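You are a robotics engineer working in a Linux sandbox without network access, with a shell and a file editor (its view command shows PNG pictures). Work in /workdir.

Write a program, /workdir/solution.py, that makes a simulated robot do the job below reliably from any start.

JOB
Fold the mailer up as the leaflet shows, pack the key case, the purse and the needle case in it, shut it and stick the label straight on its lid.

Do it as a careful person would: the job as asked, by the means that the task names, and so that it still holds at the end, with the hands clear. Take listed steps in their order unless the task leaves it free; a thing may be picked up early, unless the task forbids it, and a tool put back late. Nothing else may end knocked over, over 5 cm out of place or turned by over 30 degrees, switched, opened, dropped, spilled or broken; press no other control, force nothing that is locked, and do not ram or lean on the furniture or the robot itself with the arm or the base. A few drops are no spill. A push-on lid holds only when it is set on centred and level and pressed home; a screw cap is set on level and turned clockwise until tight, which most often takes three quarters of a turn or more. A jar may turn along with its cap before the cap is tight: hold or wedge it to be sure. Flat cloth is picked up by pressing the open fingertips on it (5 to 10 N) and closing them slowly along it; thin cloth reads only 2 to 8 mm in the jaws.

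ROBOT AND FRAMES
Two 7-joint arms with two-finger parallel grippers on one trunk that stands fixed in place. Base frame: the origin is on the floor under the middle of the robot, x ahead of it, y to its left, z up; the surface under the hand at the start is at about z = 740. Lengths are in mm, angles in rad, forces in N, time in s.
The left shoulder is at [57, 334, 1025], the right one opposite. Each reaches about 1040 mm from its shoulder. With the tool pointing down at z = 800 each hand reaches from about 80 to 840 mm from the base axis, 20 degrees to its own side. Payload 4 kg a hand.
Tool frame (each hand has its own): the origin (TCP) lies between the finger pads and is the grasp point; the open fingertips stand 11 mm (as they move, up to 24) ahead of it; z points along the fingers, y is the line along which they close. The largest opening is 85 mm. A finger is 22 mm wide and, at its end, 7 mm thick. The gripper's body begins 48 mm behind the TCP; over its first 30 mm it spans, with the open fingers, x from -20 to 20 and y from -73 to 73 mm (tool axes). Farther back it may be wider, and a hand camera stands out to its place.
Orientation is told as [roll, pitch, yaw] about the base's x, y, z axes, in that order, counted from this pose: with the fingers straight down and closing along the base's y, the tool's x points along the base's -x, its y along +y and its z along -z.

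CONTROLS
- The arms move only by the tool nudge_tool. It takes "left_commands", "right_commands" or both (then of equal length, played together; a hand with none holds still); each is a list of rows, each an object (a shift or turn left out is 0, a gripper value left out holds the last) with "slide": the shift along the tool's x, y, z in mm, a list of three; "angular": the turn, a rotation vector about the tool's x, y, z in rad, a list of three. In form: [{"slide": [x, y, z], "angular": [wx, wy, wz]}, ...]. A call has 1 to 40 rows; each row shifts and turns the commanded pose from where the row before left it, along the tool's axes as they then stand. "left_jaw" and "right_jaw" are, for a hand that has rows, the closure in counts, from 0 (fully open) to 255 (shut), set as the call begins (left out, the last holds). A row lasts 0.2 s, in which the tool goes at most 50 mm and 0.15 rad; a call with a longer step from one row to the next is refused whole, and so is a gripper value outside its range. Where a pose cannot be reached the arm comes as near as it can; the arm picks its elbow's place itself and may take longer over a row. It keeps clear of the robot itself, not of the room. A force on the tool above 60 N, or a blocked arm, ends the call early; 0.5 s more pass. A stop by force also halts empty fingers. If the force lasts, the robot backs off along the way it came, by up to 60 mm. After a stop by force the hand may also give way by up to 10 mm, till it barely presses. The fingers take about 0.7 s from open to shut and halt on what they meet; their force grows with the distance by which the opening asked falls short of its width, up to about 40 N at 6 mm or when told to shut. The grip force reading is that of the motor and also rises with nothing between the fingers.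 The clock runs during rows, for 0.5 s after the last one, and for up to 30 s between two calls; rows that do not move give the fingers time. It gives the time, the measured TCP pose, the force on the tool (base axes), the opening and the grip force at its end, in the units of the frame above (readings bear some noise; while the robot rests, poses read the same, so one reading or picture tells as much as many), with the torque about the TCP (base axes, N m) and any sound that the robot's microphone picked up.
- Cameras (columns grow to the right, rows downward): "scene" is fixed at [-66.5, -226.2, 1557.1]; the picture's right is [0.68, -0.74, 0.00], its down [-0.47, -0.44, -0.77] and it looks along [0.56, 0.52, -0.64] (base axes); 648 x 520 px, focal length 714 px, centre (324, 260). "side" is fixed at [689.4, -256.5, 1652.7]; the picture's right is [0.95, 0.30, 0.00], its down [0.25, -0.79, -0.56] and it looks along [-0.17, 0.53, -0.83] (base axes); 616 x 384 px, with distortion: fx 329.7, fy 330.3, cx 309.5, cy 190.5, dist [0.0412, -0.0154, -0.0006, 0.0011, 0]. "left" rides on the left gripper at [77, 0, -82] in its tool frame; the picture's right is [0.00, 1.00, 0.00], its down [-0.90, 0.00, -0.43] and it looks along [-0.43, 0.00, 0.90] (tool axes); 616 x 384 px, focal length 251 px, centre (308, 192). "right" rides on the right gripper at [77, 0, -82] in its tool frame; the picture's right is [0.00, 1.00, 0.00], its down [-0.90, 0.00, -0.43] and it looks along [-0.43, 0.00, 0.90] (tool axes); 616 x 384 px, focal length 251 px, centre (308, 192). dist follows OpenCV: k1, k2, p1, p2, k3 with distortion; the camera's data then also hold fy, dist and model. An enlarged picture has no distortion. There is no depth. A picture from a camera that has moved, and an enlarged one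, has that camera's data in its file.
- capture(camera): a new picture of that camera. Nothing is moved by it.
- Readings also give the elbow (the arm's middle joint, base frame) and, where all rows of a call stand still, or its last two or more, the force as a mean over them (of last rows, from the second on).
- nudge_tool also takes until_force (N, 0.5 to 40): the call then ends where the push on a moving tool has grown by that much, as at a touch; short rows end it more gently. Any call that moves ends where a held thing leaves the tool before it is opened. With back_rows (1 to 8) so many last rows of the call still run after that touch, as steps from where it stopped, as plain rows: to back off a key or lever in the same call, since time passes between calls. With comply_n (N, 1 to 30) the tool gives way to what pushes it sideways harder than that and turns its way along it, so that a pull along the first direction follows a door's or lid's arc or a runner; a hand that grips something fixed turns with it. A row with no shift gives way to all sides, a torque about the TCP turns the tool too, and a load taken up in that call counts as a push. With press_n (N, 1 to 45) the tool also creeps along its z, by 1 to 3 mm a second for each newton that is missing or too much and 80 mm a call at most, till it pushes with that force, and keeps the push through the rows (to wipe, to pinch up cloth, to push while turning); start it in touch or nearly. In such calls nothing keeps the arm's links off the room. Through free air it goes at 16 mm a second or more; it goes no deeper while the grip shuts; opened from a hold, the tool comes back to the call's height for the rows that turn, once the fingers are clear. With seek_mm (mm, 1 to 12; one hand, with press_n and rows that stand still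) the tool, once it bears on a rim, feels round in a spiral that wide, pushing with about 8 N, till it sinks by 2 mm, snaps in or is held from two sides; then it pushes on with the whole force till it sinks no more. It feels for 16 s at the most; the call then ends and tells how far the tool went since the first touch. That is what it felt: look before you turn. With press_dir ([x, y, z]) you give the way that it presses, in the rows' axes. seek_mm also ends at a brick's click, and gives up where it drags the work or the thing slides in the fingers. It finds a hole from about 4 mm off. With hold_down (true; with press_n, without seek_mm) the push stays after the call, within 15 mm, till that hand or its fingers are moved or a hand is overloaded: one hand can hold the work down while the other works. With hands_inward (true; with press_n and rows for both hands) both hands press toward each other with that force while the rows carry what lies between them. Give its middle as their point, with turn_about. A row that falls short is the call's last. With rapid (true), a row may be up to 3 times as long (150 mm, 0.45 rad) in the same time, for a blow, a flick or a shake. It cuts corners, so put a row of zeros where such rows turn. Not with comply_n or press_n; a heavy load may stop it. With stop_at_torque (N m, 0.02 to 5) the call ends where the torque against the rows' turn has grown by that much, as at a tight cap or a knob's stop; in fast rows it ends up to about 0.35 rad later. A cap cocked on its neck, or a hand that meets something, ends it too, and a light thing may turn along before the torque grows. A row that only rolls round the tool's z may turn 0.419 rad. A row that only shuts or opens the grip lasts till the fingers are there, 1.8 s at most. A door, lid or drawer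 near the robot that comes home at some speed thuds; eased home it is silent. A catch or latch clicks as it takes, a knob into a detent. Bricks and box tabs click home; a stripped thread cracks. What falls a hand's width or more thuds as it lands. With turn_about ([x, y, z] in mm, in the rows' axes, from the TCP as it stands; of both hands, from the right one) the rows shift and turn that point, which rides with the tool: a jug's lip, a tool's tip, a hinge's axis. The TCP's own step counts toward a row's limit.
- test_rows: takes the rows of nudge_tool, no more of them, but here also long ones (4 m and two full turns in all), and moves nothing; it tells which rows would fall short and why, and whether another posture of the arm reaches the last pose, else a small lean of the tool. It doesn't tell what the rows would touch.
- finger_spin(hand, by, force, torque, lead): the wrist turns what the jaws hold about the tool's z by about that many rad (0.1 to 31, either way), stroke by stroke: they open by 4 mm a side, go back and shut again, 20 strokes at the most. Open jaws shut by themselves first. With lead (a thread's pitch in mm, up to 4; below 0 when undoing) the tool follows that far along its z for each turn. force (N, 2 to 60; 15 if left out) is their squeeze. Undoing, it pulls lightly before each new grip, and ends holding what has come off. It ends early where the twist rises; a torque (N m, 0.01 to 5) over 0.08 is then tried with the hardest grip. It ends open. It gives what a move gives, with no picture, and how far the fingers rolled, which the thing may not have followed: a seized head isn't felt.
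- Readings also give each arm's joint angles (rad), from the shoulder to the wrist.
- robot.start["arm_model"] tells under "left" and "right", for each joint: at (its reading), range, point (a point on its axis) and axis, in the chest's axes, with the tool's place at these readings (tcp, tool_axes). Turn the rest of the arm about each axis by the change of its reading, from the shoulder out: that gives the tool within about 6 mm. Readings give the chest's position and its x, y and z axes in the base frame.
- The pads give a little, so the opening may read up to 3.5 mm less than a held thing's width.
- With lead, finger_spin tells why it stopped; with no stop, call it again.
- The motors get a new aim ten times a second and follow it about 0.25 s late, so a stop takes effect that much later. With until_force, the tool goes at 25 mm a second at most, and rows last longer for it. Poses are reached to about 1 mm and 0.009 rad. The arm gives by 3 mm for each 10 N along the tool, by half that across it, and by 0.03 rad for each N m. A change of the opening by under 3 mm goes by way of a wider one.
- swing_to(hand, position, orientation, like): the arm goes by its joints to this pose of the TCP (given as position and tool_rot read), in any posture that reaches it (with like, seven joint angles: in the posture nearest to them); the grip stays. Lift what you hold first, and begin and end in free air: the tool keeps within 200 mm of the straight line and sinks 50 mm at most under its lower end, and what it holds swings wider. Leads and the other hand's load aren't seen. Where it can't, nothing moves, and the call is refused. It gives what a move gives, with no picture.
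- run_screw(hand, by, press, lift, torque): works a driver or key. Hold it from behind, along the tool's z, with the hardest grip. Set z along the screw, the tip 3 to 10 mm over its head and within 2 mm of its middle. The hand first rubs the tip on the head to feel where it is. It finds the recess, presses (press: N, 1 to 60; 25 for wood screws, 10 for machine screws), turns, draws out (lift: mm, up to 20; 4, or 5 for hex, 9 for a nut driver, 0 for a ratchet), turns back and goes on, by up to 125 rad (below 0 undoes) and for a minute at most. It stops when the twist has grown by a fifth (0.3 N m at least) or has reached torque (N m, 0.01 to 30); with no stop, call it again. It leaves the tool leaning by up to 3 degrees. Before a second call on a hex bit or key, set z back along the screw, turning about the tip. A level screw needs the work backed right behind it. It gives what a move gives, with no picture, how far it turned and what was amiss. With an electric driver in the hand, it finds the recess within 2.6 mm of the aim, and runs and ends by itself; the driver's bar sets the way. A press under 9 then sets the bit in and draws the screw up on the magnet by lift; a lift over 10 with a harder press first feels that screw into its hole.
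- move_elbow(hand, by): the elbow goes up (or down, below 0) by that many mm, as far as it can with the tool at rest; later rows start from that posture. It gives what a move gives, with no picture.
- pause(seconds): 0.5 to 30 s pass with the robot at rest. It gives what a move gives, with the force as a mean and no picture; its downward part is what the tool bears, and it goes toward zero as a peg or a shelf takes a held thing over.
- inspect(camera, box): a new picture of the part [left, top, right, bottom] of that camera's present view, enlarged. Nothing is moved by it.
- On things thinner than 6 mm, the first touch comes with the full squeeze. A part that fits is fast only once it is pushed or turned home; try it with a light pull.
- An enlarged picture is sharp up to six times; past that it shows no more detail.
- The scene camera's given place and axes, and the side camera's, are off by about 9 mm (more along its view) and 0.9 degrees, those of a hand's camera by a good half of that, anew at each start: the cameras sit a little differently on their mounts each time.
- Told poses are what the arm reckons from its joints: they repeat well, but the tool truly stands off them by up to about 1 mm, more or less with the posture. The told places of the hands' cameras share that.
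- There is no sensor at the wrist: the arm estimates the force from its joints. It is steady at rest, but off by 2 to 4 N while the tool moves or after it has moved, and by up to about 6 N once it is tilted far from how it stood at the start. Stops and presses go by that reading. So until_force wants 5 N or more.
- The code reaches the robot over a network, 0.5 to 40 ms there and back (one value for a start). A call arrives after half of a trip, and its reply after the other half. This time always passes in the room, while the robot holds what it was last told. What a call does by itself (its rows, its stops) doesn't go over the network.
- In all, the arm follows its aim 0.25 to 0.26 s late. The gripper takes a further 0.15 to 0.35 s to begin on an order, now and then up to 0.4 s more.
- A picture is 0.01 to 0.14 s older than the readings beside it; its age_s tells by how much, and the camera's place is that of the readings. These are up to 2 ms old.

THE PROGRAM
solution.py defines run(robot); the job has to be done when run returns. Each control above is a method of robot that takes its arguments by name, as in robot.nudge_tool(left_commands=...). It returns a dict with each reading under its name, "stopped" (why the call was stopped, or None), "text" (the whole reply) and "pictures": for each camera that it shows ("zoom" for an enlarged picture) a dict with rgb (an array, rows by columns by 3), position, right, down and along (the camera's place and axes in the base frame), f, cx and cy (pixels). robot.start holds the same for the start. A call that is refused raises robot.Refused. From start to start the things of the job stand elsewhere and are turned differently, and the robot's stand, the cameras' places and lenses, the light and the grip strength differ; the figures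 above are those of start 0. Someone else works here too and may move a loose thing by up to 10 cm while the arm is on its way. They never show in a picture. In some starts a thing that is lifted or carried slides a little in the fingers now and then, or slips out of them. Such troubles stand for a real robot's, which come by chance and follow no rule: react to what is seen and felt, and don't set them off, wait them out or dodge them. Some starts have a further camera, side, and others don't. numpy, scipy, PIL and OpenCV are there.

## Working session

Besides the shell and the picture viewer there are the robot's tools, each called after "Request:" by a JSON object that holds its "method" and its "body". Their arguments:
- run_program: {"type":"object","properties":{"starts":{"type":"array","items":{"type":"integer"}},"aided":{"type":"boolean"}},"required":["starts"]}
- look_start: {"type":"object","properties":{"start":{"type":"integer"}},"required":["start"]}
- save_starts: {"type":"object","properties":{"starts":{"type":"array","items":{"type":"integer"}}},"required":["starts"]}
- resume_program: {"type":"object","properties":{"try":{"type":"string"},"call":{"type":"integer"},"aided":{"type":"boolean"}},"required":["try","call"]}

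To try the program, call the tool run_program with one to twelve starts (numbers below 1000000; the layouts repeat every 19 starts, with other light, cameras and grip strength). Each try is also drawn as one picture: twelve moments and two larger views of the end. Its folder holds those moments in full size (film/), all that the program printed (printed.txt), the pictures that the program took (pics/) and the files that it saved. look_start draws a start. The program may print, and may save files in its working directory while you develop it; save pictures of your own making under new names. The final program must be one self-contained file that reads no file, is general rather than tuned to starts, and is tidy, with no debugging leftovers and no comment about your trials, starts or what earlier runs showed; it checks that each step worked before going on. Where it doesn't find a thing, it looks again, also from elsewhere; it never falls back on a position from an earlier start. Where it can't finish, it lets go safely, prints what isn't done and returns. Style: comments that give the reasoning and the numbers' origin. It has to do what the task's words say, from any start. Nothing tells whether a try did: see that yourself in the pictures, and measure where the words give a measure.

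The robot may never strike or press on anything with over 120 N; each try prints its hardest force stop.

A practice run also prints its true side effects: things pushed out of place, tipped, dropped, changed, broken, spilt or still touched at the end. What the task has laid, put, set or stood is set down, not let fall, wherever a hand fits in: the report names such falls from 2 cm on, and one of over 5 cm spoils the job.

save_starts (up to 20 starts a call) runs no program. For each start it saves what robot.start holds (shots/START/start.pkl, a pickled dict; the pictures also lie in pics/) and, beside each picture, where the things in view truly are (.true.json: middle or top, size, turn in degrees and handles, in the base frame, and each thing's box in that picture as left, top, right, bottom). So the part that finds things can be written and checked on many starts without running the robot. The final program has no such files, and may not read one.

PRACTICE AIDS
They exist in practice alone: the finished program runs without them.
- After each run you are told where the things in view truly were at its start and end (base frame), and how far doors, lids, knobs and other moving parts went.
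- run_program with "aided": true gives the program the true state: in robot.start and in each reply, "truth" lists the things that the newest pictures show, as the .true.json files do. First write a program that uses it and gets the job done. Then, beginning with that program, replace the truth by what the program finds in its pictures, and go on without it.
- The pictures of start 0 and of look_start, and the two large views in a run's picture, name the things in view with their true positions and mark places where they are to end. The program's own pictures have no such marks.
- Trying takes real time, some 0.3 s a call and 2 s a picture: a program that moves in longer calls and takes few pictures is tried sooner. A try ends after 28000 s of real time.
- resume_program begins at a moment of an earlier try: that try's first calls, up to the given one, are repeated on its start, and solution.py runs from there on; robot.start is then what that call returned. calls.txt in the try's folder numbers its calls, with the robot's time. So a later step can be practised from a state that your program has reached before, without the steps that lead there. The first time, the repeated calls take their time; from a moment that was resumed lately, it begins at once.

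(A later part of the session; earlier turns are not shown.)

```bash
cd /workdir; python3 -c "
import json,glob,pickle
for s in range(19):
    d=pickle.load(open(f'shots/{s}/start.pkl','rb'))
    T={}
    for f in glob.glob(f'shots/{s}/pics/*.true.json'):
        for t in json.load(open(f))['things']: T[t['name']]=t
    print('==',s,d['left_position'],d['right_position'],list(d['pictures']), d['chest position'])
    for n,t in T.items():
        if 'moves' not in t: print('   ',n,t.get('centre',t.get('top')),t.get('size'),t.get('yaw'),t.get('foot_top_z'))
    print('   ',[n[7:] for n,t in T.items() if 'moves' in t])
"; python3 -m pip list 2>/dev/null; python3 -c "import cv2,scipy,numpy;print(cv2.__version__,scipy.__version__,numpy.__version__)"; python3 -c "import matplotlib"; python3 -c "import mujoco"
```

```text
== 0 [424.3, 642.5, 983.5] [372.7, 49.5, 989.9] ['scene', 'right', 'left', 'side'] [-0.1, -0.0, 1024.9]
    mailer [414.0, 255.0, 741.0] [196.0, 123.0, 3.0] -94.0 [740.0, 743.0]
    key case [347.0, 651.0, 748.0] [95.0, 48.0, 17.0] -139.0 [740.0, 757.0]
    mailer inside [418.0, 254.0, 743.0] [152.0, 96.0] -94.0 None
    purse [629.0, 473.0, 749.0] [76.0, 52.0, 18.0] 101.0 [740.0, 758.0]
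    needle case [630.0, 591.0, 748.0] [70.0, 40.0, 16.0] -43.0 [740.0, 756.0]
    label [679.0, -31.0, 815.0] [92.0, 92.0, 0.0] -53.0 [814.0, 816.0]
    ['right inner wall', 'right wall top', 'right outer wall', 'right front ear', 'right back ear', 'left inner wall', 'left wall top', 'front wall', 'right lid wing', 'back wall']
== 1 [455.7, 479.0, 1029.4] [375.0, 16.0, 1035.4] ['scene', 'right', 'left', 'side'] [-0.2, -0.1, 1024.8]
    mailer [412.0, 205.0, 741.0] [196.0, 123.0, 3.0] -101.0 [740.0, 743.0]
    key case [422.0, 538.0, 748.0] [95.0, 48.0, 17.0] 44.0 [740.0, 757.0]
    mailer inside [416.0, 204.0, 743.0] [152.0, 96.0] -101.0 None
    purse [554.0, 427.0, 749.0] [76.0, 52.0, 18.0] -57.0 [740.0, 758.0]
    needle case [652.0, 480.0, 748.0] [70.0, 40.0, 16.0] 51.0 [740.0, 756.0]
    label [719.0, -3.0, 815.0] [92.0, 92.0, 0.0] -98.0 [814.0, 816.0]
    ['right inner wall', 'right wall top', 'left inner wall', 'right outer wall', 'left wall top', 'right back ear', 'right front ear', 'left outer wall', 'left front ear', 'left back ear']
== 2 [483.5, 589.3, 1037.7] [375.7, -0.1, 1054.3] ['scene', 'right', 'left', 'side'] [0.2, -0.1, 1024.9]
    mailer [451.0, 257.0, 741.0] [196.0, 123.0, 3.0] -97.0 [740.0, 743.0]
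    key case [398.0, 598.0, 748.0] [95.0, 48.0, 17.0] -158.0 [740.0, 757.0]
    mailer inside [454.0, 257.0, 743.0] [152.0, 96.0] -97.0 None
    purse [427.0, 734.0, 749.0] [76.0, 52.0, 18.0] -160.0 [740.0, 758.0]
    needle case [673.0, 538.0, 748.0] [70.0, 40.0, 16.0] -25.0 [740.0, 756.0]
    label [777.0, 87.0, 815.0] [92.0, 92.0, 0.0] -72.0 [814.0, 816.0]
    top frame [415.0, -205.0, 761.0] [208.0, 116.0, 8.0] -90.0 [757.0, 765.0]
    pocket wall [534.0, -205.0, 805.0] [162.0, 7.0, 110.0] -90.0 [750.0, 860.0]
    leather gusset [593.0, -153.0, 805.0] [70.0, 4.0, 110.0] -90.0 [750.0, 860.0]
    ['right inner wall', 'left inner wall', 'right wall top', 'left wall top', 'right outer wall', 'right front ear', 'left outer wall']
== 3 [422.7, 618.3, 1018.1] [369.0, 74.1, 991.8] ['scene', 'right', 'left', 'side'] [0.0, -0.1, 1024.8]
    mailer [409.0, 266.0, 741.0] [196.0, 123.0, 3.0] -97.0 [740.0, 743.0]
    key case [376.0, 573.0, 748.0] [95.0, 48.0, 17.0] 154.0 [740.0, 757.0]
    mailer inside [412.0, 265.0, 743.0] [152.0, 96.0] -97.0 None
    purse [564.0, 605.0, 749.0] [76.0, 52.0, 18.0] 5.0 [740.0, 758.0]
    needle case [296.0, 469.0, 748.0] [70.0, 40.0, 16.0] 178.0 [740.0, 756.0]
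    label [575.0, 5.0, 815.0] [92.0, 92.0, 0.0] -78.0 [814.0, 816.0]
    leather gusset [493.0, -153.0, 805.0] [70.0, 4.0, 110.0] -90.0 [750.0, 860.0]
    label feeder [611.0, 12.0, 777.0] [120.0, 118.0, 75.0] -78.0 [740.0, 815.0]
    ['right inner wall', 'right wall top', 'right outer wall', 'right front ear', 'right back ear', 'left inner wall', 'front wall', 'left wall top']
== 4 [395.3, 605.4, 1068.8] [374.5, 37.0, 1058.0] ['scene', 'right', 'left', 'side'] [0.1, 0.2, 1024.8]
    mailer [593.0, 240.0, 741.0] [196.0, 123.0, 3.0] -105.0 [740.0, 743.0]
    key case [422.0, 522.0, 748.0] [95.0, 48.0, 17.0] 95.0 [740.0, 757.0]
    mailer inside [597.0, 239.0, 743.0] [152.0, 96.0] -105.0 None
    purse [479.0, 633.0, 749.0] [76.0, 52.0, 18.0] 39.0 [740.0, 758.0]
    needle case [509.0, 483.0, 748.0] [70.0, 40.0, 16.0] -123.0 [740.0, 756.0]
    label [727.0, -20.0, 815.0] [92.0, 92.0, 0.0] -127.0 [814.0, 816.0]
    lid [30.0, 650.0, 1093.0] [112.0, 112.0, 44.0] 0.0 [1071.0, 1115.0]
    button tin [30.0, 650.0, 1017.0] [106.0, 106.0, 135.0] 0.0 [950.0, 1085.0]
    top frame [465.0, -255.0, 761.0] [208.0, 116.0, 8.0] -90.0 [757.0, 765.0]
    ['right front ear', 'right inner wall', 'right wall top', 'right outer wall', 'front wall', 'left front ear', 'right back ear']
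== 5 [441.8, 586.1, 1085.2] [372.7, 52.0, 1063.0] ['scene', 'right', 'left', 'side'] [-0.0, 0.1, 1024.9]
    mailer [472.0, 286.0, 741.0] [196.0, 123.0, 3.0] -111.0 [740.0, 743.0]
    key case [408.0, 636.0, 748.0] [95.0, 48.0, 17.0] -71.0 [740.0, 757.0]
    mailer inside [476.0, 285.0, 743.0] [152.0, 96.0] -111.0 None
    purse [308.0, 635.0, 749.0] [76.0, 52.0, 18.0] -114.0 [740.0, 758.0]
    needle case [553.0, 682.0, 748.0] [70.0, 40.0, 16.0] 176.0 [740.0, 756.0]
    label [587.0, 20.0, 815.0] [92.0, 92.0, 0.0] -124.0 [814.0, 816.0]
    leather gusset [543.0, -153.0, 805.0] [70.0, 4.0, 110.0] -90.0 [750.0, 860.0]
    pocket wall [484.0, -205.0, 805.0] [162.0, 7.0, 110.0] -90.0 [750.0, 860.0]
    label feeder [617.0, -1.0, 777.0] [120.0, 118.0, 75.0] -124.0 [740.0, 815.0]
    ['right inner wall', 'right wall top', 'right outer wall', 'right front ear', 'right back ear', 'left inner wall', 'left front ear']
== 6 [438.9, 485.0, 1062.6] [370.8, 56.6, 1014.3] ['scene', 'right', 'left', 'side'] [-0.1, -0.1, 1024.9]
    mailer [474.0, 230.0, 741.0] [196.0, 123.0, 3.0] -85.0 [740.0, 743.0]
    key case [637.0, 472.0, 748.0] [95.0, 48.0, 17.0] -154.0 [740.0, 757.0]
    mailer inside [477.0, 230.0, 743.0] [152.0, 96.0] -85.0 None
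    purse [513.0, 636.0, 749.0] [76.0, 52.0, 18.0] 64.0 [740.0, 758.0]
    needle case [501.0, 528.0, 748.0] [70.0, 40.0, 16.0] -105.0 [740.0, 756.0]
    label [733.0, -69.0, 815.0] [92.0, 92.0, 0.0] -87.0 [814.0, 816.0]
    ['right front ear', 'right wall top', 'right outer wall', 'right inner wall', 'front wall', 'left inner wall', 'left wall top', 'left outer wall', 'right back ear', 'left front ear']
== 7 [447.0, 604.7, 1041.2] [373.9, 38.3, 990.3] ['scene', 'right', 'left', 'side'] [-0.0, -0.1, 1024.9]
    mailer [446.0, 264.0, 741.0] [196.0, 123.0, 3.0] 30.0 [740.0, 743.0]
    key case [495.0, 624.0, 748.0] [95.0, 48.0, 17.0] -154.0 [740.0, 757.0]
    mailer inside [444.0, 267.0, 743.0] [152.0, 96.0] 30.0 None
    purse [650.0, 711.0, 749.0] [76.0, 52.0, 18.0] 152.0 [740.0, 758.0]
    needle case [645.0, 597.0, 748.0] [70.0, 40.0, 16.0] -52.0 [740.0, 756.0]
    label [583.0, -4.0, 815.0] [92.0, 92.0, 0.0] -73.0 [814.0, 816.0]
    label feeder [618.0, 6.0, 777.0] [120.0, 118.0, 75.0] -73.0 [740.0, 815.0]
    top frame [415.0, -205.0, 761.0] [208.0, 116.0, 8.0] -90.0 [757.0, 765.0]
    leather gusset [593.0, -153.0, 805.0] [70.0, 4.0, 110.0] -90.0 [750.0, 860.0]
    ['left front ear', 'left wall top', 'left inner wall', 'left outer wall', 'front wall', 'right lid wing', 'tuck flap']
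== 8 [506.8, 555.8, 986.3] [374.4, 36.1, 989.6] ['scene', 'right', 'left', 'side'] [-0.0, -0.1, 1024.8]
    mailer [372.0, 331.0, 741.0] [196.0, 123.0, 3.0] -105.0 [740.0, 743.0]
    key case [326.0, 596.0, 748.0] [95.0, 48.0, 17.0] -96.0 [740.0, 757.0]
    mailer inside [375.0, 330.0, 743.0] [152.0, 96.0] -105.0 None
    purse [603.0, 492.0, 749.0] [76.0, 52.0, 18.0] -64.0 [740.0, 758.0]
    needle case [460.0, 751.0, 748.0] [70.0, 40.0, 16.0] -81.0 [740.0, 756.0]
    label [668.0, 40.0, 815.0] [92.0, 92.0, 0.0] -59.0 [814.0, 816.0]
    leather gusset [543.0, -153.0, 805.0] [70.0, 4.0, 110.0] -90.0 [750.0, 860.0]
    ['left inner wall', 'left wall top', 'right inner wall', 'left back ear', 'left outer wall', 'right wall top', 'right back ear', 'right outer wall', 'left lid wing']
== 9 [386.7, 550.1, 995.4] [375.1, 34.4, 976.2] ['scene', 'right', 'left', 'side'] [0.0, 0.0, 1024.9]
    mailer [527.0, 213.0, 741.0] [196.0, 123.0, 3.0] -120.0 [740.0, 743.0]
    key case [479.0, 590.0, 748.0] [95.0, 48.0, 17.0] 115.0 [740.0, 757.0]
    mailer inside [530.0, 211.0, 743.0] [152.0, 96.0] -120.0 None
    purse [714.0, 549.0, 749.0] [76.0, 52.0, 18.0] -86.0 [740.0, 758.0]
    needle case [615.0, 547.0, 748.0] [70.0, 40.0, 16.0] -40.0 [740.0, 756.0]
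    label [695.0, -71.0, 815.0] [92.0, 92.0, 0.0] -91.0 [814.0, 816.0]
    top frame [465.0, -255.0, 761.0] [208.0, 116.0, 8.0] -90.0 [757.0, 765.0]
    ['right inner wall', 'right wall top', 'right outer wall', 'right front ear', 'right back ear', 'front wall', 'left front ear', 'right lid wing', 'back wall']
== 10 [344.1, 520.3, 1074.7] [376.1, -0.3, 1026.5] ['scene', 'right', 'left', 'side'] [0.1, -0.0, 1024.8]
    mailer [451.0, 184.0, 741.0] [196.0, 123.0, 3.0] -98.0 [740.0, 743.0]
    key case [347.0, 659.0, 748.0] [95.0, 48.0, 17.0] 16.0 [740.0, 757.0]
    mailer inside [455.0, 184.0, 743.0] [152.0, 96.0] -98.0 None
    purse [343.0, 552.0, 749.0] [76.0, 52.0, 18.0] 100.0 [740.0, 758.0]
    needle case [603.0, 603.0, 748.0] [70.0, 40.0, 16.0] 92.0 [740.0, 756.0]
    label [672.0, -25.0, 815.0] [92.0, 92.0, 0.0] -119.0 [814.0, 816.0]
    leather gusset [543.0, -203.0, 805.0] [70.0, 4.0, 110.0] -90.0 [750.0, 860.0]
    pocket wall [484.0, -255.0, 805.0] [162.0, 7.0, 110.0] -90.0 [750.0, 860.0]
    top frame [365.0, -255.0, 761.0] [208.0, 116.0, 8.0] -90.0 [757.0, 765.0]
    ['right inner wall', 'right wall top', 'right outer wall', 'right front ear', 'right back ear', 'front wall', 'back wall']
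== 11 [474.3, 583.9, 1003.1] [373.9, 42.9, 990.6] ['scene', 'right', 'left', 'side'] [-0.1, 0.1, 1024.7]
    mailer [419.0, 266.0, 741.0] [196.0, 123.0, 3.0] -86.0 [740.0, 743.0]
    key case [367.0, 606.0, 748.0] [95.0, 48.0, 17.0] -110.0 [740.0, 757.0]
    mailer inside [423.0, 267.0, 743.0] [152.0, 96.0] -86.0 None
    purse [513.0, 533.0, 749.0] [76.0, 52.0, 18.0] 77.0 [740.0, 758.0]
    needle case [553.0, 711.0, 748.0] [70.0, 40.0, 16.0] -39.0 [740.0, 756.0]
    label [641.0, -2.0, 815.0] [92.0, 92.0, 0.0] -107.0 [814.0, 816.0]
    leather gusset [543.0, -153.0, 805.0] [70.0, 4.0, 110.0] -90.0 [750.0, 860.0]
    ['right inner wall', 'right wall top', 'right front ear', 'right outer wall', 'left inner wall', 'left wall top', 'right back ear', 'left back ear', 'left outer wall']
== 12 [477.9, 581.2, 1005.5] [370.0, 68.1, 1003.4] ['scene', 'right', 'left', 'side'] [-0.0, 0.1, 1024.7]
    mailer [516.0, 251.0, 741.0] [196.0, 123.0, 3.0] -89.0 [740.0, 743.0]
    key case [454.0, 633.0, 748.0] [95.0, 48.0, 17.0] 70.0 [740.0, 757.0]
    mailer inside [520.0, 251.0, 743.0] [152.0, 96.0] -89.0 None
    purse [682.0, 603.0, 749.0] [76.0, 52.0, 18.0] 159.0 [740.0, 758.0]
    needle case [645.0, 478.0, 748.0] [70.0, 40.0, 16.0] 106.0 [740.0, 756.0]
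    label [651.0, 0.0, 815.0] [92.0, 92.0, 0.0] -75.0 [814.0, 816.0]
    ['right front ear', 'left inner wall', 'right wall top', 'right inner wall', 'right outer wall', 'left wall top', 'front wall', 'left outer wall', 'left front ear', 'left back ear']
== 13 [432.0, 455.6, 1061.2] [373.7, 42.2, 1070.4] ['scene', 'right', 'left', 'side'] [0.1, 0.1, 1024.9]
    mailer [564.0, 178.0, 741.0] [196.0, 123.0, 3.0] -68.0 [740.0, 743.0]
    key case [430.0, 544.0, 748.0] [95.0, 48.0, 17.0] 174.0 [740.0, 757.0]
    mailer inside [568.0, 180.0, 743.0] [152.0, 96.0] -68.0 None
    purse [567.0, 504.0, 749.0] [76.0, 52.0, 18.0] 142.0 [740.0, 758.0]
    needle case [713.0, 596.0, 748.0] [70.0, 40.0, 16.0] 39.0 [740.0, 756.0]
    label [788.0, -24.0, 815.0] [92.0, 92.0, 0.0] -117.0 [814.0, 816.0]
    ['left inner wall', 'left wall top', 'front wall', 'right front ear', 'left outer wall', 'left front ear', 'left back ear', 'right outer wall', 'right wall top', 'right inner wall']
== 14 [454.1, 621.5, 984.3] [370.3, 62.7, 956.0] ['scene', 'right', 'left', 'side'] [-0.1, 0.0, 1024.6]
    mailer [477.0, 252.0, 741.0] [196.0, 123.0, 3.0] -118.0 [740.0, 743.0]
    key case [366.0, 452.0, 748.0] [95.0, 48.0, 17.0] 36.0 [740.0, 757.0]
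    mailer inside [481.0, 250.0, 743.0] [152.0, 96.0] -118.0 None
    purse [617.0, 588.0, 749.0] [76.0, 52.0, 18.0] -35.0 [740.0, 758.0]
    needle case [513.0, 540.0, 748.0] [70.0, 40.0, 16.0] -33.0 [740.0, 756.0]
    label [602.0, -50.0, 815.0] [92.0, 92.0, 0.0] -90.0 [814.0, 816.0]
    ['right inner wall', 'right wall top', 'right outer wall', 'right front ear', 'right back ear', 'right lid wing', 'front wall', 'back wall', 'left front ear', 'left inner wall']
== 15 [496.8, 554.3, 1013.2] [375.5, 22.1, 1066.7] ['scene', 'right', 'left', 'side'] [0.0, 0.1, 1024.9]
    mailer [600.0, 301.0, 741.0] [196.0, 123.0, 3.0] -117.0 [740.0, 743.0]
    key case [540.0, 553.0, 748.0] [95.0, 48.0, 17.0] -113.0 [740.0, 757.0]
    mailer inside [603.0, 300.0, 743.0] [152.0, 96.0] -117.0 None
    purse [680.0, 652.0, 749.0] [76.0, 52.0, 18.0] 77.0 [740.0, 758.0]
    needle case [791.0, 423.0, 748.0] [70.0, 40.0, 16.0] -6.0 [740.0, 756.0]
    label [757.0, -6.0, 815.0] [92.0, 92.0, 0.0] -103.0 [814.0, 816.0]
    ['left front ear', 'left wall top', 'left inner wall', 'front wall', 'left outer wall', 'right inner wall', 'right wall top', 'right front ear', 'right outer wall', 'left back ear']
== 16 [436.1, 539.9, 1085.5] [374.3, 38.6, 1058.2] ['scene', 'right', 'left', 'side'] [0.1, -0.0, 1024.8]
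    mailer [610.0, 221.0, 741.0] [196.0, 123.0, 3.0] -86.0 [740.0, 743.0]
    key case [655.0, 575.0, 748.0] [95.0, 48.0, 17.0] 21.0 [740.0, 757.0]
    mailer inside [614.0, 221.0, 743.0] [152.0, 96.0] -86.0 None
    purse [731.0, 476.0, 749.0] [76.0, 52.0, 18.0] 156.0 [740.0, 758.0]
    needle case [458.0, 526.0, 748.0] [70.0, 40.0, 16.0] 121.0 [740.0, 756.0]
    label [769.0, -1.0, 815.0] [92.0, 92.0, 0.0] -91.0 [814.0, 816.0]
    lid [80.0, 650.0, 1093.0] [112.0, 112.0, 44.0] 0.0 [1071.0, 1115.0]
    button tin [80.0, 650.0, 1017.0] [106.0, 106.0, 135.0] 0.0 [950.0, 1085.0]
    ['right front ear', 'front wall', 'left inner wall', 'right wall top', 'right outer wall', 'right inner wall', 'left front ear', 'left wall top']
== 17 [486.2, 573.4, 1029.4] [373.3, 47.3, 1065.8] ['scene', 'right', 'left', 'side'] [-0.0, 0.2, 1024.9]
    mailer [446.0, 377.0, 741.0] [196.0, 123.0, 3.0] -64.0 [740.0, 743.0]
    key case [597.0, 661.0, 748.0] [95.0, 48.0, 17.0] 165.0 [740.0, 757.0]
    mailer inside [450.0, 378.0, 743.0] [152.0, 96.0] -64.0 None
    purse [318.0, 679.0, 749.0] [76.0, 52.0, 18.0] -95.0 [740.0, 758.0]
    needle case [421.0, 746.0, 748.0] [70.0, 40.0, 16.0] 82.0 [740.0, 756.0]
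    label [606.0, 61.0, 815.0] [92.0, 92.0, 0.0] -65.0 [814.0, 816.0]
    leather gusset [543.0, -103.0, 805.0] [70.0, 4.0, 110.0] -90.0 [750.0, 860.0]
    pocket wall [484.0, -155.0, 805.0] [162.0, 7.0, 110.0] -90.0 [750.0, 860.0]
    ['left back ear', 'left lid wing', 'left wall top', 'left outer wall', 'left inner wall', 'back wall', 'lid', 'left front ear']
== 18 [375.3, 527.6, 1005.8] [375.5, 23.9, 1024.8] ['scene', 'right', 'left', 'side'] [-0.1, 0.1, 1024.8]
    mailer [487.0, 353.0, 741.0] [196.0, 123.0, 3.0] -93.0 [740.0, 743.0]
    key case [362.0, 752.0, 748.0] [95.0, 48.0, 17.0] -42.0 [740.0, 757.0]
    mailer inside [491.0, 353.0, 743.0] [152.0, 96.0] -93.0 None
    purse [603.0, 557.0, 749.0] [76.0, 52.0, 18.0] 39.0 [740.0, 758.0]
    needle case [481.0, 749.0, 748.0] [70.0, 40.0, 16.0] -126.0 [740.0, 756.0]
    label [641.0, 30.0, 815.0] [92.0, 92.0, 0.0] -69.0 [814.0, 816.0]
    top frame [415.0, -155.0, 761.0] [208.0, 116.0, 8.0] -90.0 [757.0, 765.0]
    pocket wall [534.0, -155.0, 805.0] [162.0, 7.0, 110.0] -90.0 [750.0, 860.0]
    frame rest [415.0, -155.0, 748.0] [150.0, 125.0, 17.0] -90.0 [740.0, 757.0]
    leather gusset [593.0, -103.0, 805.0] [70.0, 4.0, 110.0] -90.0 [750.0, 860.0]
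    ['left front ear', 'left wall top', 'left outer wall', 'left inner wall', 'front wall', 'right inner wall']
4.12.0 1.16.1 2.3.5Traceback (most recent call last):
  File "<string>", line 1, in <module>
    import matplotlib
ModuleNotFoundError: No module named 'matplotlib'
```

```bash
cd /workdir; mkdir -p tmp; python3 -c "
from PIL import Image
for k in range(2):
  W=Image.new('RGB',(648*3,520*3))
  for i in range(9):
    W.paste(Image.open(f'shots/{k*9+i}/pics/000_scene.png'),((i%3)*648,(i//3)*520))
  W.save(f'tmp/scenes{k}.png')
"
```

```text
(no output)
```

View /workdir/tmp/scenes0.png

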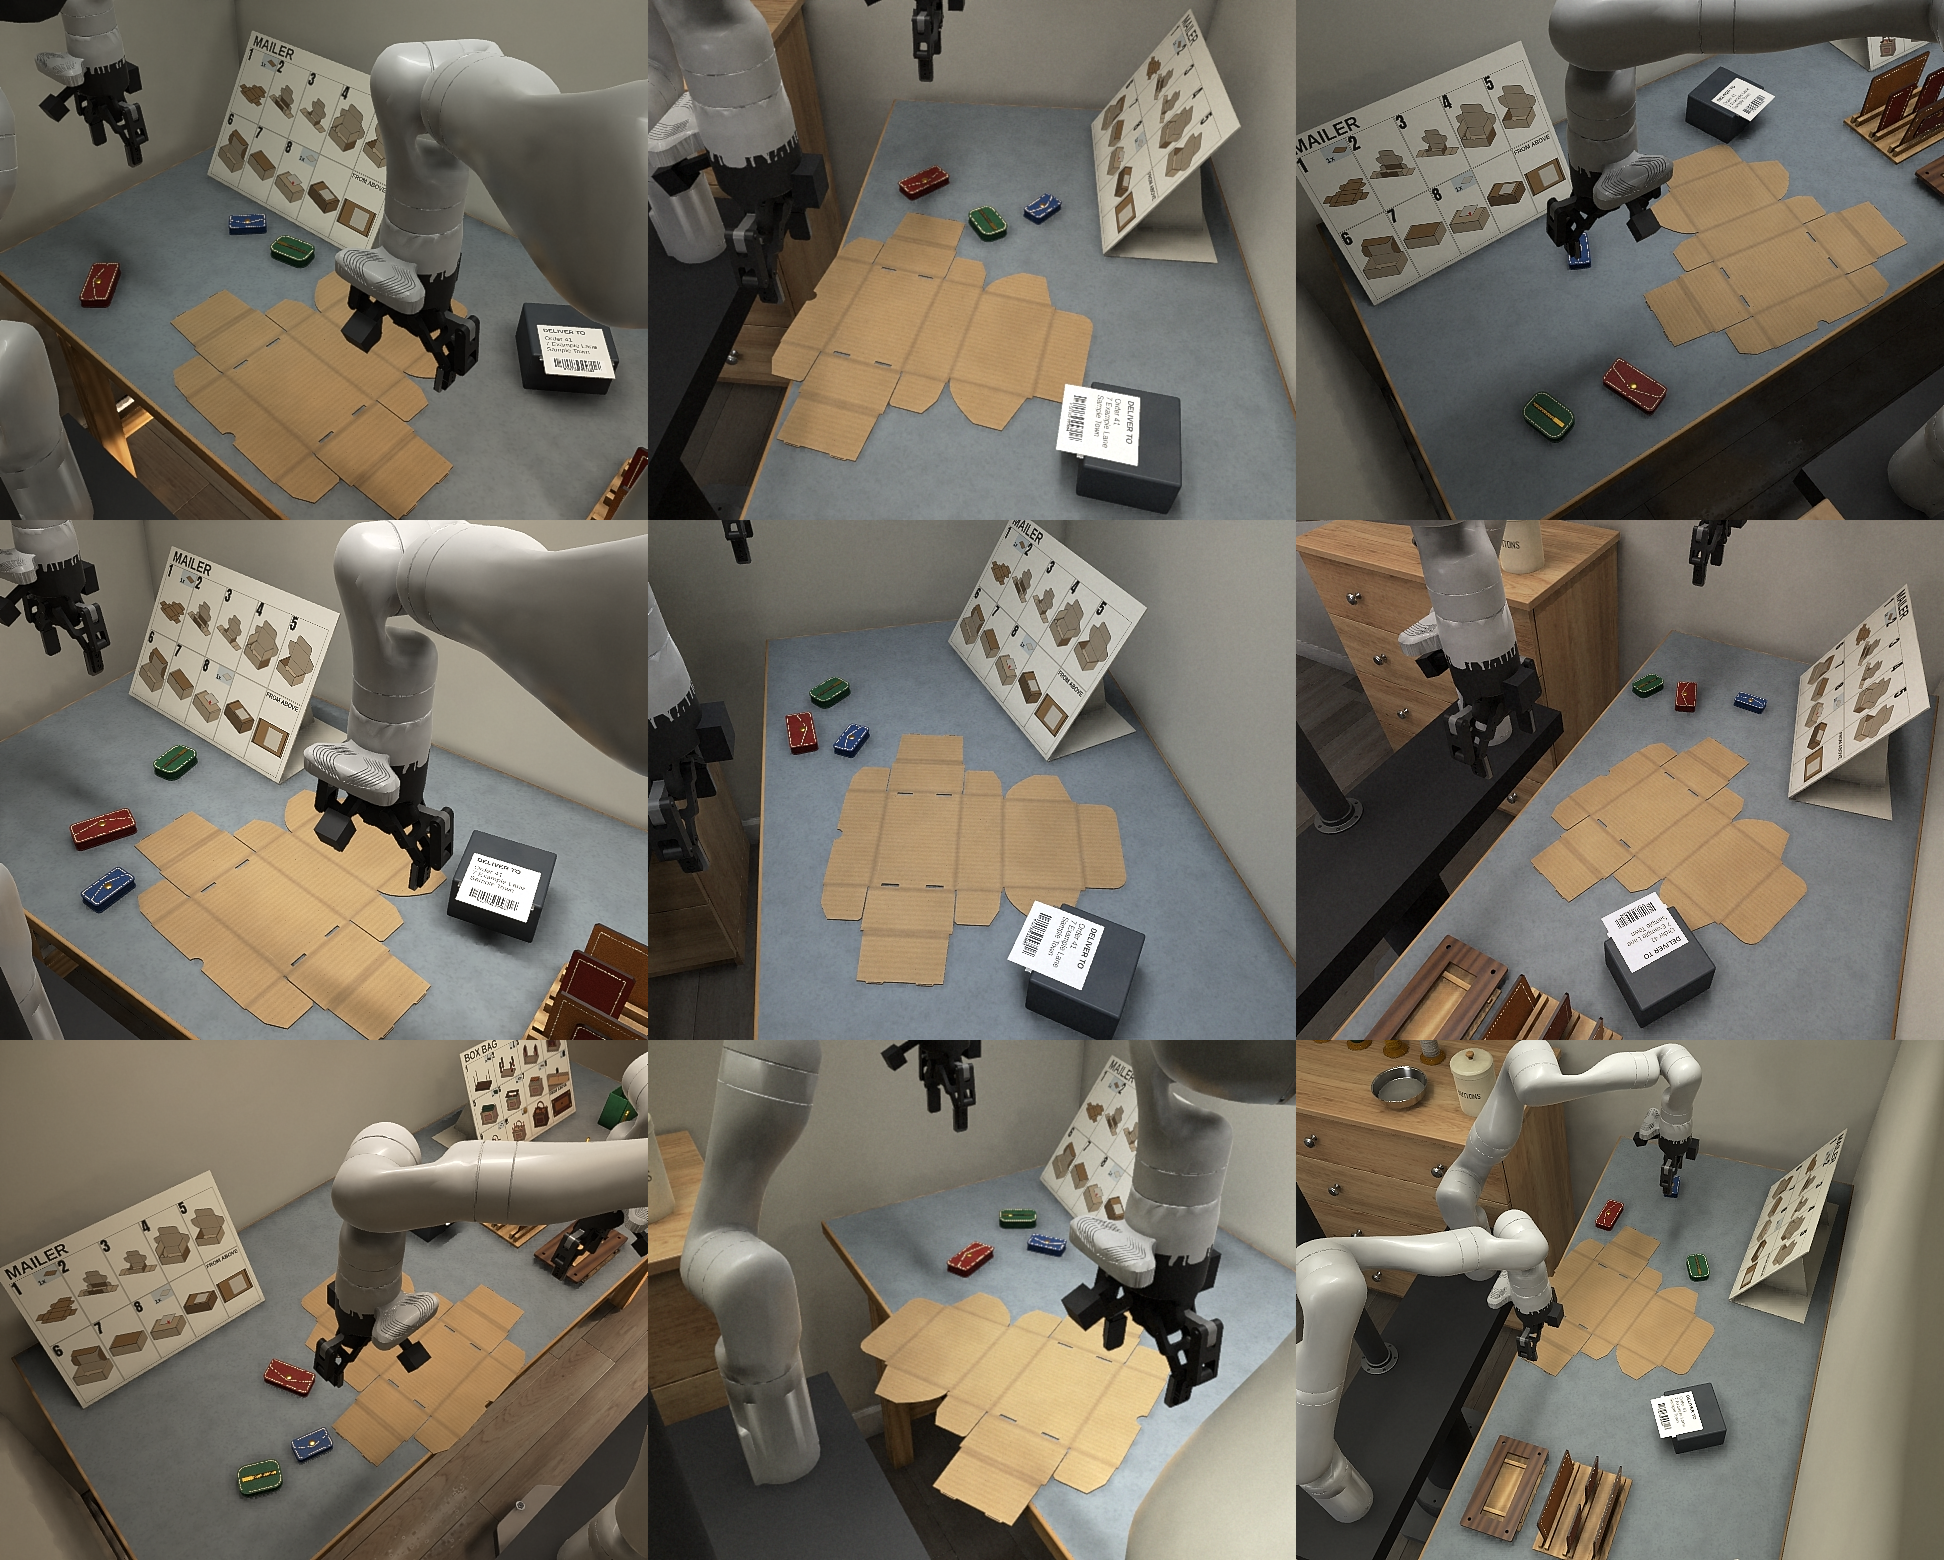

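View /workdir/tmp/scenes1.png

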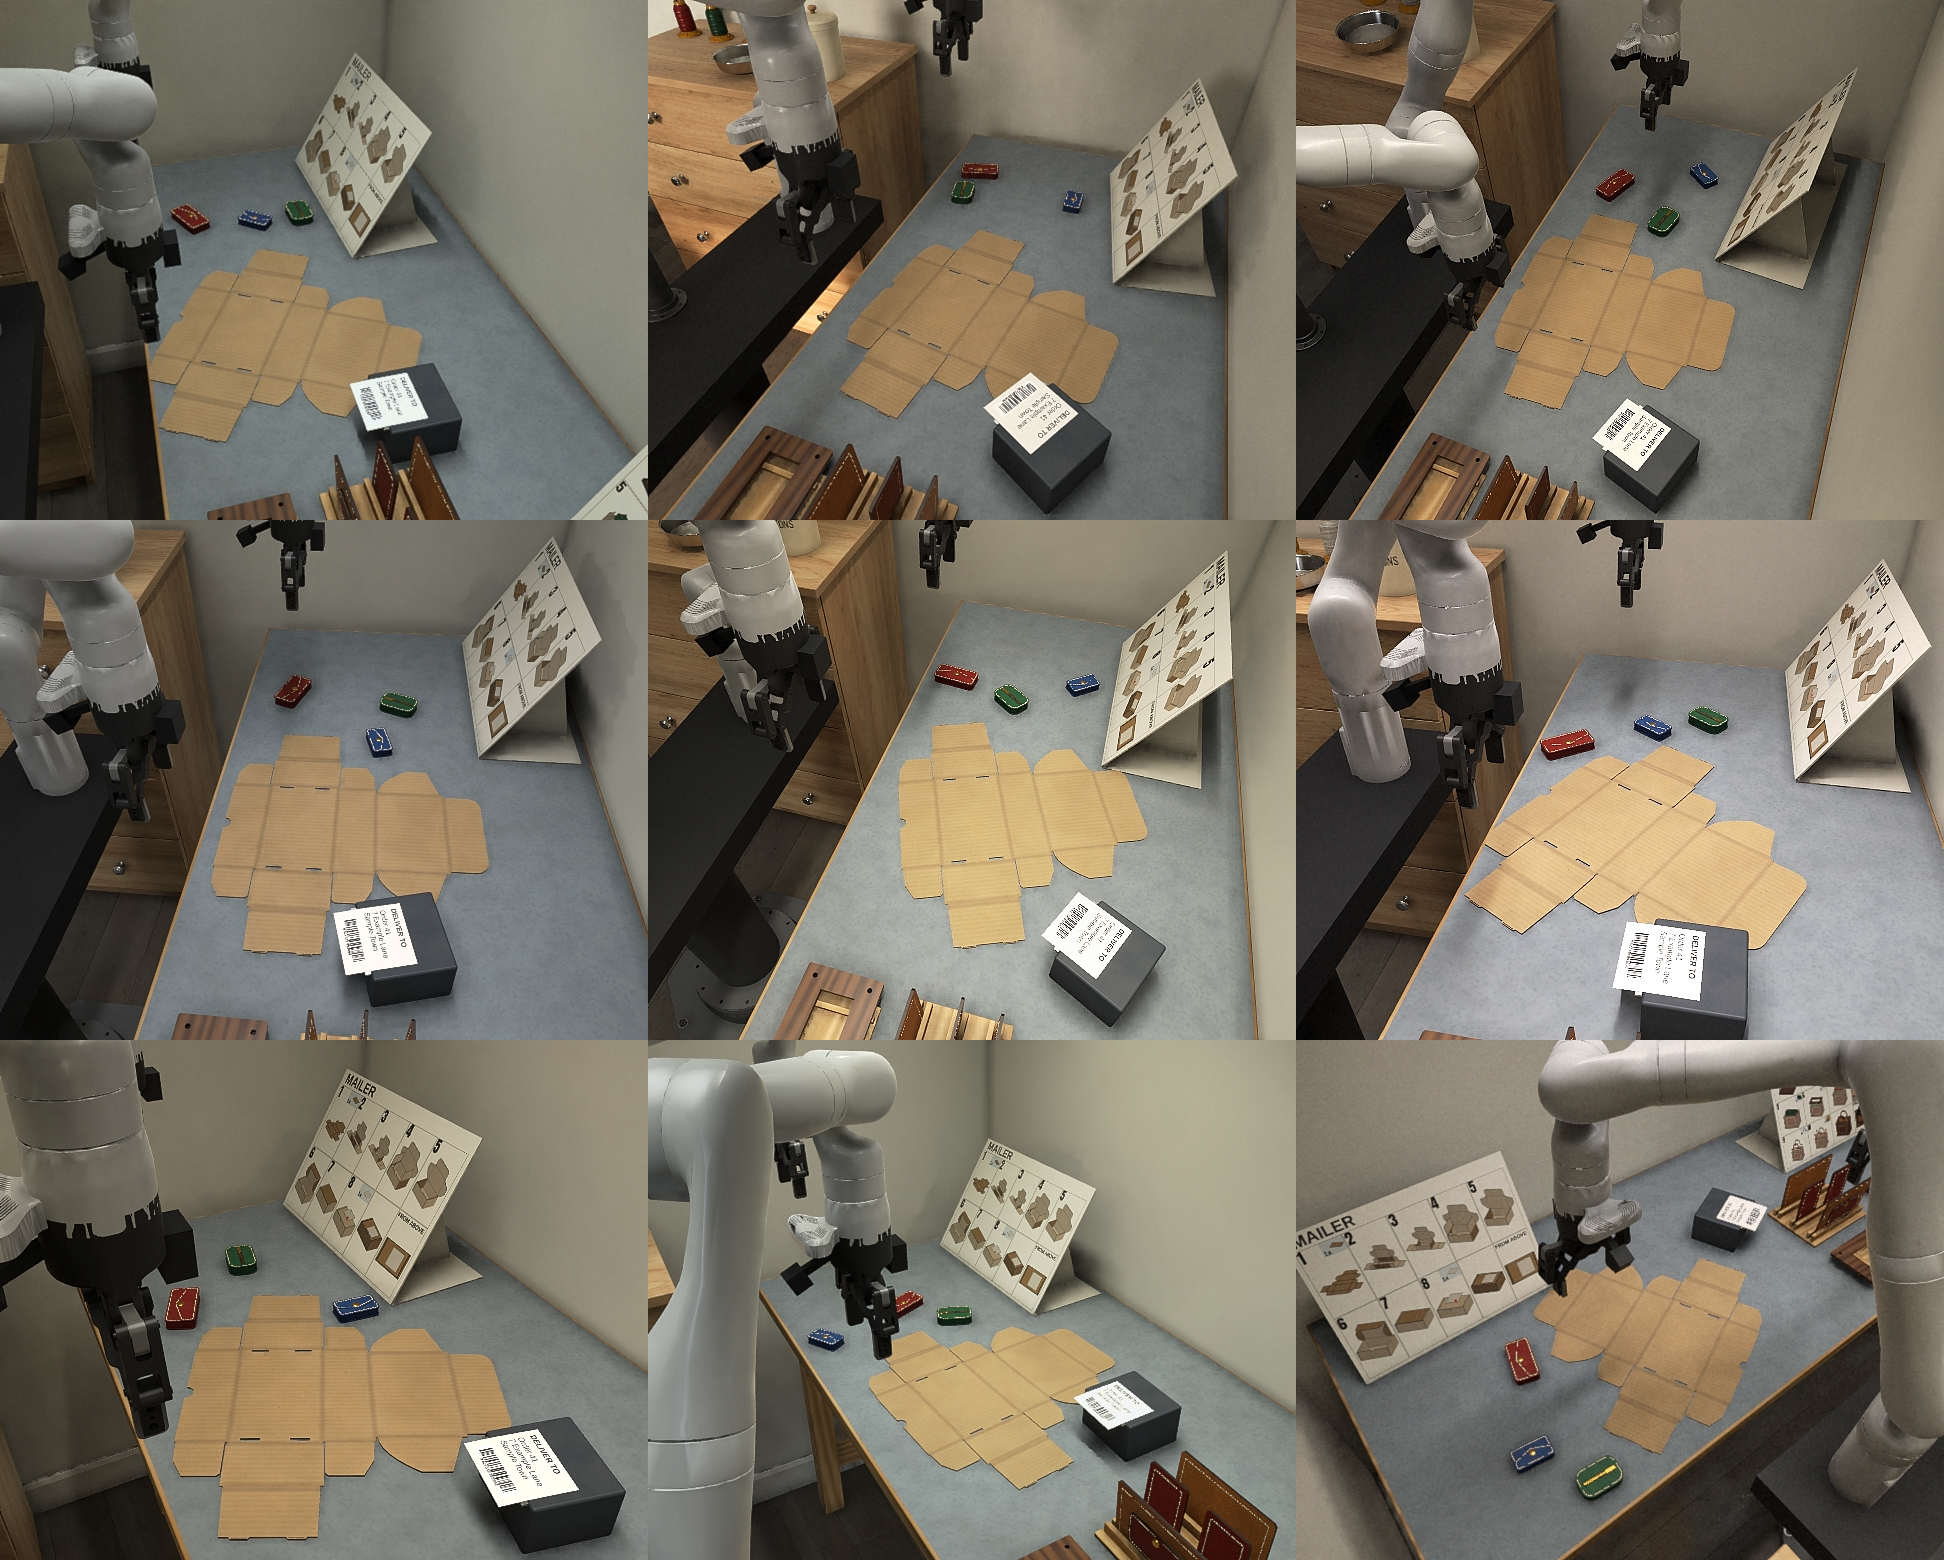

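```bash
cd /workdir; python3 -c "import mujoco; print(mujoco.__version__)"; which gcc g++ cc
```

```text
3.10.0
which: no gcc in (/usr/local/sbin:/usr/local/bin:/usr/sbin:/usr/bin:/sbin:/bin)
which: no g++ in (/usr/local/sbin:/usr/local/bin:/usr/sbin:/usr/bin:/sbin:/bin)
which: no cc in (/usr/local/sbin:/usr/local/bin:/usr/sbin:/usr/bin:/sbin:/bin)
```

```bash
cd /workdir; cat > solution.py <<'EOF'
import numpy as np, json, time
from PIL import Image
def run(robot):
    t=time.time()
    print(json.dumps(robot.start.get('truth'))[:6000])
    def z(cam,box,name):
        r=robot.inspect(camera=cam,box=box)
        p=r['pictures']['zoom']
        print(name,{k:(v.shape if k=='rgb' else v) for k,v in p.items()},time.time()-t)
        Image.fromarray(p['rgb']).save(name+'.png')
    z('scene',[0,130,150,250],'leaf_a')
    z('scene',[120,80,270,200],'leaf_b')
    z('scene',[10,200,160,320],'leaf_c')
    z('scene',[130,140,280,260],'leaf_d')
    z('scene',[230,130,390,290],'grip')
    z('scene',[340,130,620,360],'blank')
    z('scene',[380,55,490,150],'feeder')
    print([m for m in dir(robot) if not m.startswith('_')])
EOF
```

```text
(no output)
```

Request:
{"method": "run_program", "body": {"starts": [2], "aided": true}}

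```text
start 2: the program ran to its end; ended at 1 s after 7 calls; force stops 0; side effects: none; picture: runs/002_start2/film.png
truly, at the start (base frame, mm): mailer middle [451.0, 257.0, 741.0], turned -97.0 degrees; key case middle [398.0, 598.0, 748.0], turned -158.0 degrees; mailer inside top [454.0, 257.0, 743.0], turned -97.0 degrees; purse middle [427.0, 734.0, 749.0], turned -160.0 degrees; needle case middle [673.0, 538.0, 748.0], turned -25.0 degrees; label middle [777.0, 87.0, 815.0], turned -72.0 degrees; mailer right inner wall middle [426.0, 50.0, 741.0], turned to 0.0 degrees (shut 90.0, open 0.0); mailer left inner wall middle [475.0, 464.0, 741.0], turned to 0.0 degrees (shut 90.0, open 0.0); mailer right wall top middle [430.0, 87.0, 741.0], turned to 0.0 degrees (shut 90.0, open 0.0); mailer left wall top middle [471.0, 427.0, 741.0], turned to 0.0 degrees (shut 90.0, open 0.0); mailer right outer wall middle [435.0, 125.0, 741.0], turned to 0.0 degrees (shut 90.0, open 0.0); mailer right front ear middle [342.0, 147.0, 741.0], turned to -0.0 degrees (shut 90.0, open 0.0); mailer left outer wall middle [466.0, 389.0, 741.0], turned to 0.0 degrees (shut 90.0, open 0.0); top frame middle [415.0, -205.0, 761.0], turned -90.0 degrees; pocket wall middle [534.0, -205.0, 805.0], turned -90.0 degrees; leather gusset middle [593.0, -153.0, 805.0], turned -90.0 degrees
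truly, at the end (base frame, mm): mailer middle [451.0, 257.0, 741.0], turned -97.0 degrees; key case middle [398.0, 598.0, 748.0], turned -158.0 degrees; mailer inside top [454.0, 257.0, 743.0], turned -97.0 degrees; purse middle [427.0, 734.0, 749.0], turned -160.0 degrees; needle case middle [673.0, 538.0, 748.0], turned -25.0 degrees; label middle [777.0, 87.0, 815.0], turned -72.0 degrees; mailer right inner wall middle [426.0, 50.0, 741.0], turned to 0.0 degrees (shut 90.0, open 0.0); mailer left inner wall middle [475.0, 464.0, 741.0], turned to 0.0 degrees (shut 90.0, open 0.0); mailer right wall top middle [430.0, 87.0, 741.0], turned to 0.0 degrees (shut 90.0, open 0.0); mailer left wall top middle [471.0, 427.0, 741.0], turned to 0.0 degrees (shut 90.0, open 0.0); mailer right outer wall middle [435.0, 125.0, 741.0], turned to 0.0 degrees (shut 90.0, open 0.0); mailer right front ear middle [342.0, 147.0, 741.0], turned to -0.0 degrees (shut 90.0, open 0.0); mailer left outer wall middle [466.0, 389.0, 741.0], turned to 0.0 degrees (shut 90.0, open 0.0); top frame middle [415.0, -205.0, 761.0], turned -90.0 degrees; pocket wall middle [534.0, -205.0, 805.0], turned -90.0 degrees; leather gusset middle [593.0, -153.0, 805.0], turned -90.0 degrees
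truly, parts that move: mailer right inner wall turns from 90 (shut) to 0 (open) degrees: 0 at the start, 0 to 0 on the way, 0 at the end; mailer left inner wall turns from 90 (shut) to 0 (open) degrees: 0 at the start, 0 to 0 on the way, 0 at the end; mailer right wall top turns from 90 (shut) to 0 (open) degrees: 0 at the start, 0 to 0 on the way, 0 at the end; mailer left wall top turns from 90 (shut) to 0 (open) degrees: 0 at the start, 0 to 0 on the way, 0 at the end; mailer right outer wall turns from 90 (shut) to 0 (open) degrees: 0 at the start, 0 to 0 on the way, 0 at the end; mailer right front ear turns from 90 (shut) to 0 (open) degrees: -0 at the start, -0 to -0 on the way, -0 at the end; mailer left outer wall turns from 90 (shut) to 0 (open) degrees: 0 at the start, 0 to 0 on the way, 0 at the end
 "pivot": [462.0, 355.0, 741.0], "now": 0.0, "shut_open": [90.0, 0.0]}, {"name": "top frame", "centre": [415.0, -205.0, 761.0], "size": [208.0, 116.0, 8.0], "yaw": -90.0, "tilt": 0, "foot_top_z": [757.0, 765.0]}, {"name": "pocket wall", "centre": [534.0, -205.0, 805.0], "size": [162.0, 7.0, 110.0], "yaw": -90.0, "tilt": 3, "foot_top_z": [750.0, 860.0]}, {"name": "leather gusset", "centre": [593.0, -153.0, 805.0], "size": [70.0, 4.0, 110.0], "yaw": -90.0, "tilt": 3, "foot_top_z": [750.0, 860.0]}]
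leaf_a {'position': array([  57.2,  843.6, 1660.4]), 'right': array([-0.5339, -0.8456,  0.    ]), 'down': array([-0.6818,  0.4304, -0.5915]), 'along': array([ 0.5002, -0.3158, -0.8063]), 'f': 2751.6, 'cx': 1399.7, 'cy': 562.4, 'age_s': 0.09, 'rgb': (520, 648, 3)} 1.0956482887268066
leaf_b {'position': array([  57.2,  843.6, 1660.4]), 'right': array([-0.5339, -0.8456,  0.    ]), 'down': array([-0.6818,  0.4304, -0.5915]), 'along': array([ 0.5002, -0.3158, -0.8063]), 'f': 2751.6, 'cx': 881.3, 'cy': 778.4, 'age_s': 0.113, 'rgb': (520, 648, 3)} 2.1975045204162598
leaf_c {'position': array([  57.2,  843.6, 1660.4]), 'right': array([-0.5339, -0.8456,  0.    ]), 'down': array([-0.6818,  0.4304, -0.5915]), 'along': array([ 0.5002, -0.3158, -0.8063]), 'f': 2751.6, 'cx': 1356.5, 'cy': 260.0, 'age_s': 0.093, 'rgb': (520, 648, 3)} 3.4441568851470947
leaf_d {'position': array([  57.2,  843.6, 1660.4]), 'right': array([-0.5339, -0.8456,  0.    ]), 'down': array([-0.6818,  0.4304, -0.5915]), 'along': array([ 0.5002, -0.3158, -0.8063]), 'f': 2751.6, 'cx': 838.1, 'cy': 519.2, 'age_s': 0.093, 'rgb': (520, 648, 3)} 4.5966269969940186
grip {'position': array([  57.2,  843.6, 1660.4]), 'right': array([-0.5339, -0.8456,  0.    ]), 'down': array([-0.6818,  0.4304, -0.5915]), 'along': array([ 0.5002, -0.3158, -0.8063]), 'f': 2070.1, 'cx': 369.5, 'cy': 422.5, 'age_s': 0.116, 'rgb': (520, 648, 3)} 5.849056720733643
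blank {'position': array([  57.2,  843.6, 1660.4]), 'right': array([-0.5339, -0.8456,  0.    ]), 'down': array([-0.6818,  0.4304, -0.5915]), 'along': array([ 0.5002, -0.3158, -0.8063]), 'f': 1440.1, 'cx': -28.7, 'cy': 293.9, 'age_s': 0.092, 'rgb': (520, 648, 3)} 7.139218330383301
feeder {'position': array([  57.2,  843.6, 1660.4]), 'right': array([-0.5339, -0.8456,  0.    ]), 'down': array([-0.6818,  0.4304, -0.5915]), 'along': array([ 0.5002, -0.3158, -0.8063]), 'f': 3486.4, 'cx': -283.6, 'cy': 1122.1, 'age_s': 0.116, 'rgb': (520, 648, 3)} 8.315672874450684
['Refused', 'start']
```

```bash
cd /workdir; ls runs/002_start2 runs/002_start2/*; cat runs/002_start2/calls.txt; python3 -c "
from PIL import Image
W=Image.new('RGB',(648*2,520*2))
for i,n in enumerate('abcd'):
    W.paste(Image.open(f'runs/002_start2/leaf_{n}.png'),((i%2)*648,(i//2)*520))
W.save('tmp/a.png')
W=Image.new('RGB',(648*3,520))
for i,n in enumerate(['grip','blank','feeder']):
    W.paste(Image.open(f'runs/002_start2/{n}.png'),(i*648,0))
W.save('tmp/b.png')
"
```

```text
runs/002_start2/blank.png
runs/002_start2/calls.txt
runs/002_start2/feeder.png
runs/002_start2/film.png
runs/002_start2/grip.png
runs/002_start2/leaf_a.png
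runs/002_start2/leaf_b.png
runs/002_start2/leaf_c.png
runs/002_start2/leaf_d.png
runs/002_start2/printed.txt
runs/002_start2/solution.py

runs/002_start2:
blank.png
calls.txt
feeder.png
film
film.png
grip.png
leaf_a.png
leaf_b.png
leaf_c.png
leaf_d.png
pics
printed.txt
solution.py

runs/002_start2/film:
00_0s.png
01_0s.png
02_0s.png
03_0s.png
04_0s.png
05_0s.png
06_1s.png
07_1s.png
08_1s.png
09_1s.png
10_1s.png
11_1s.png

runs/002_start2/pics:
000_left.json
000_left.png
000_right.json
000_right.png
000_scene.json
000_scene.png
000_side.json
000_side.png
001_zoom.json
001_zoom.png
002_zoom.json
002_zoom.png
003_zoom.json
003_zoom.png
004_zoom.json
004_zoom.png
005_zoom.json
005_zoom.png
006_zoom.json
006_zoom.png
007_zoom.json
007_zoom.png
1 0.0 s inspect
2 0.2 s inspect
3 0.4 s inspect
4 0.6 s inspect
5 0.8 s inspect
6 1.0 s inspect
7 1.2 s inspect
```

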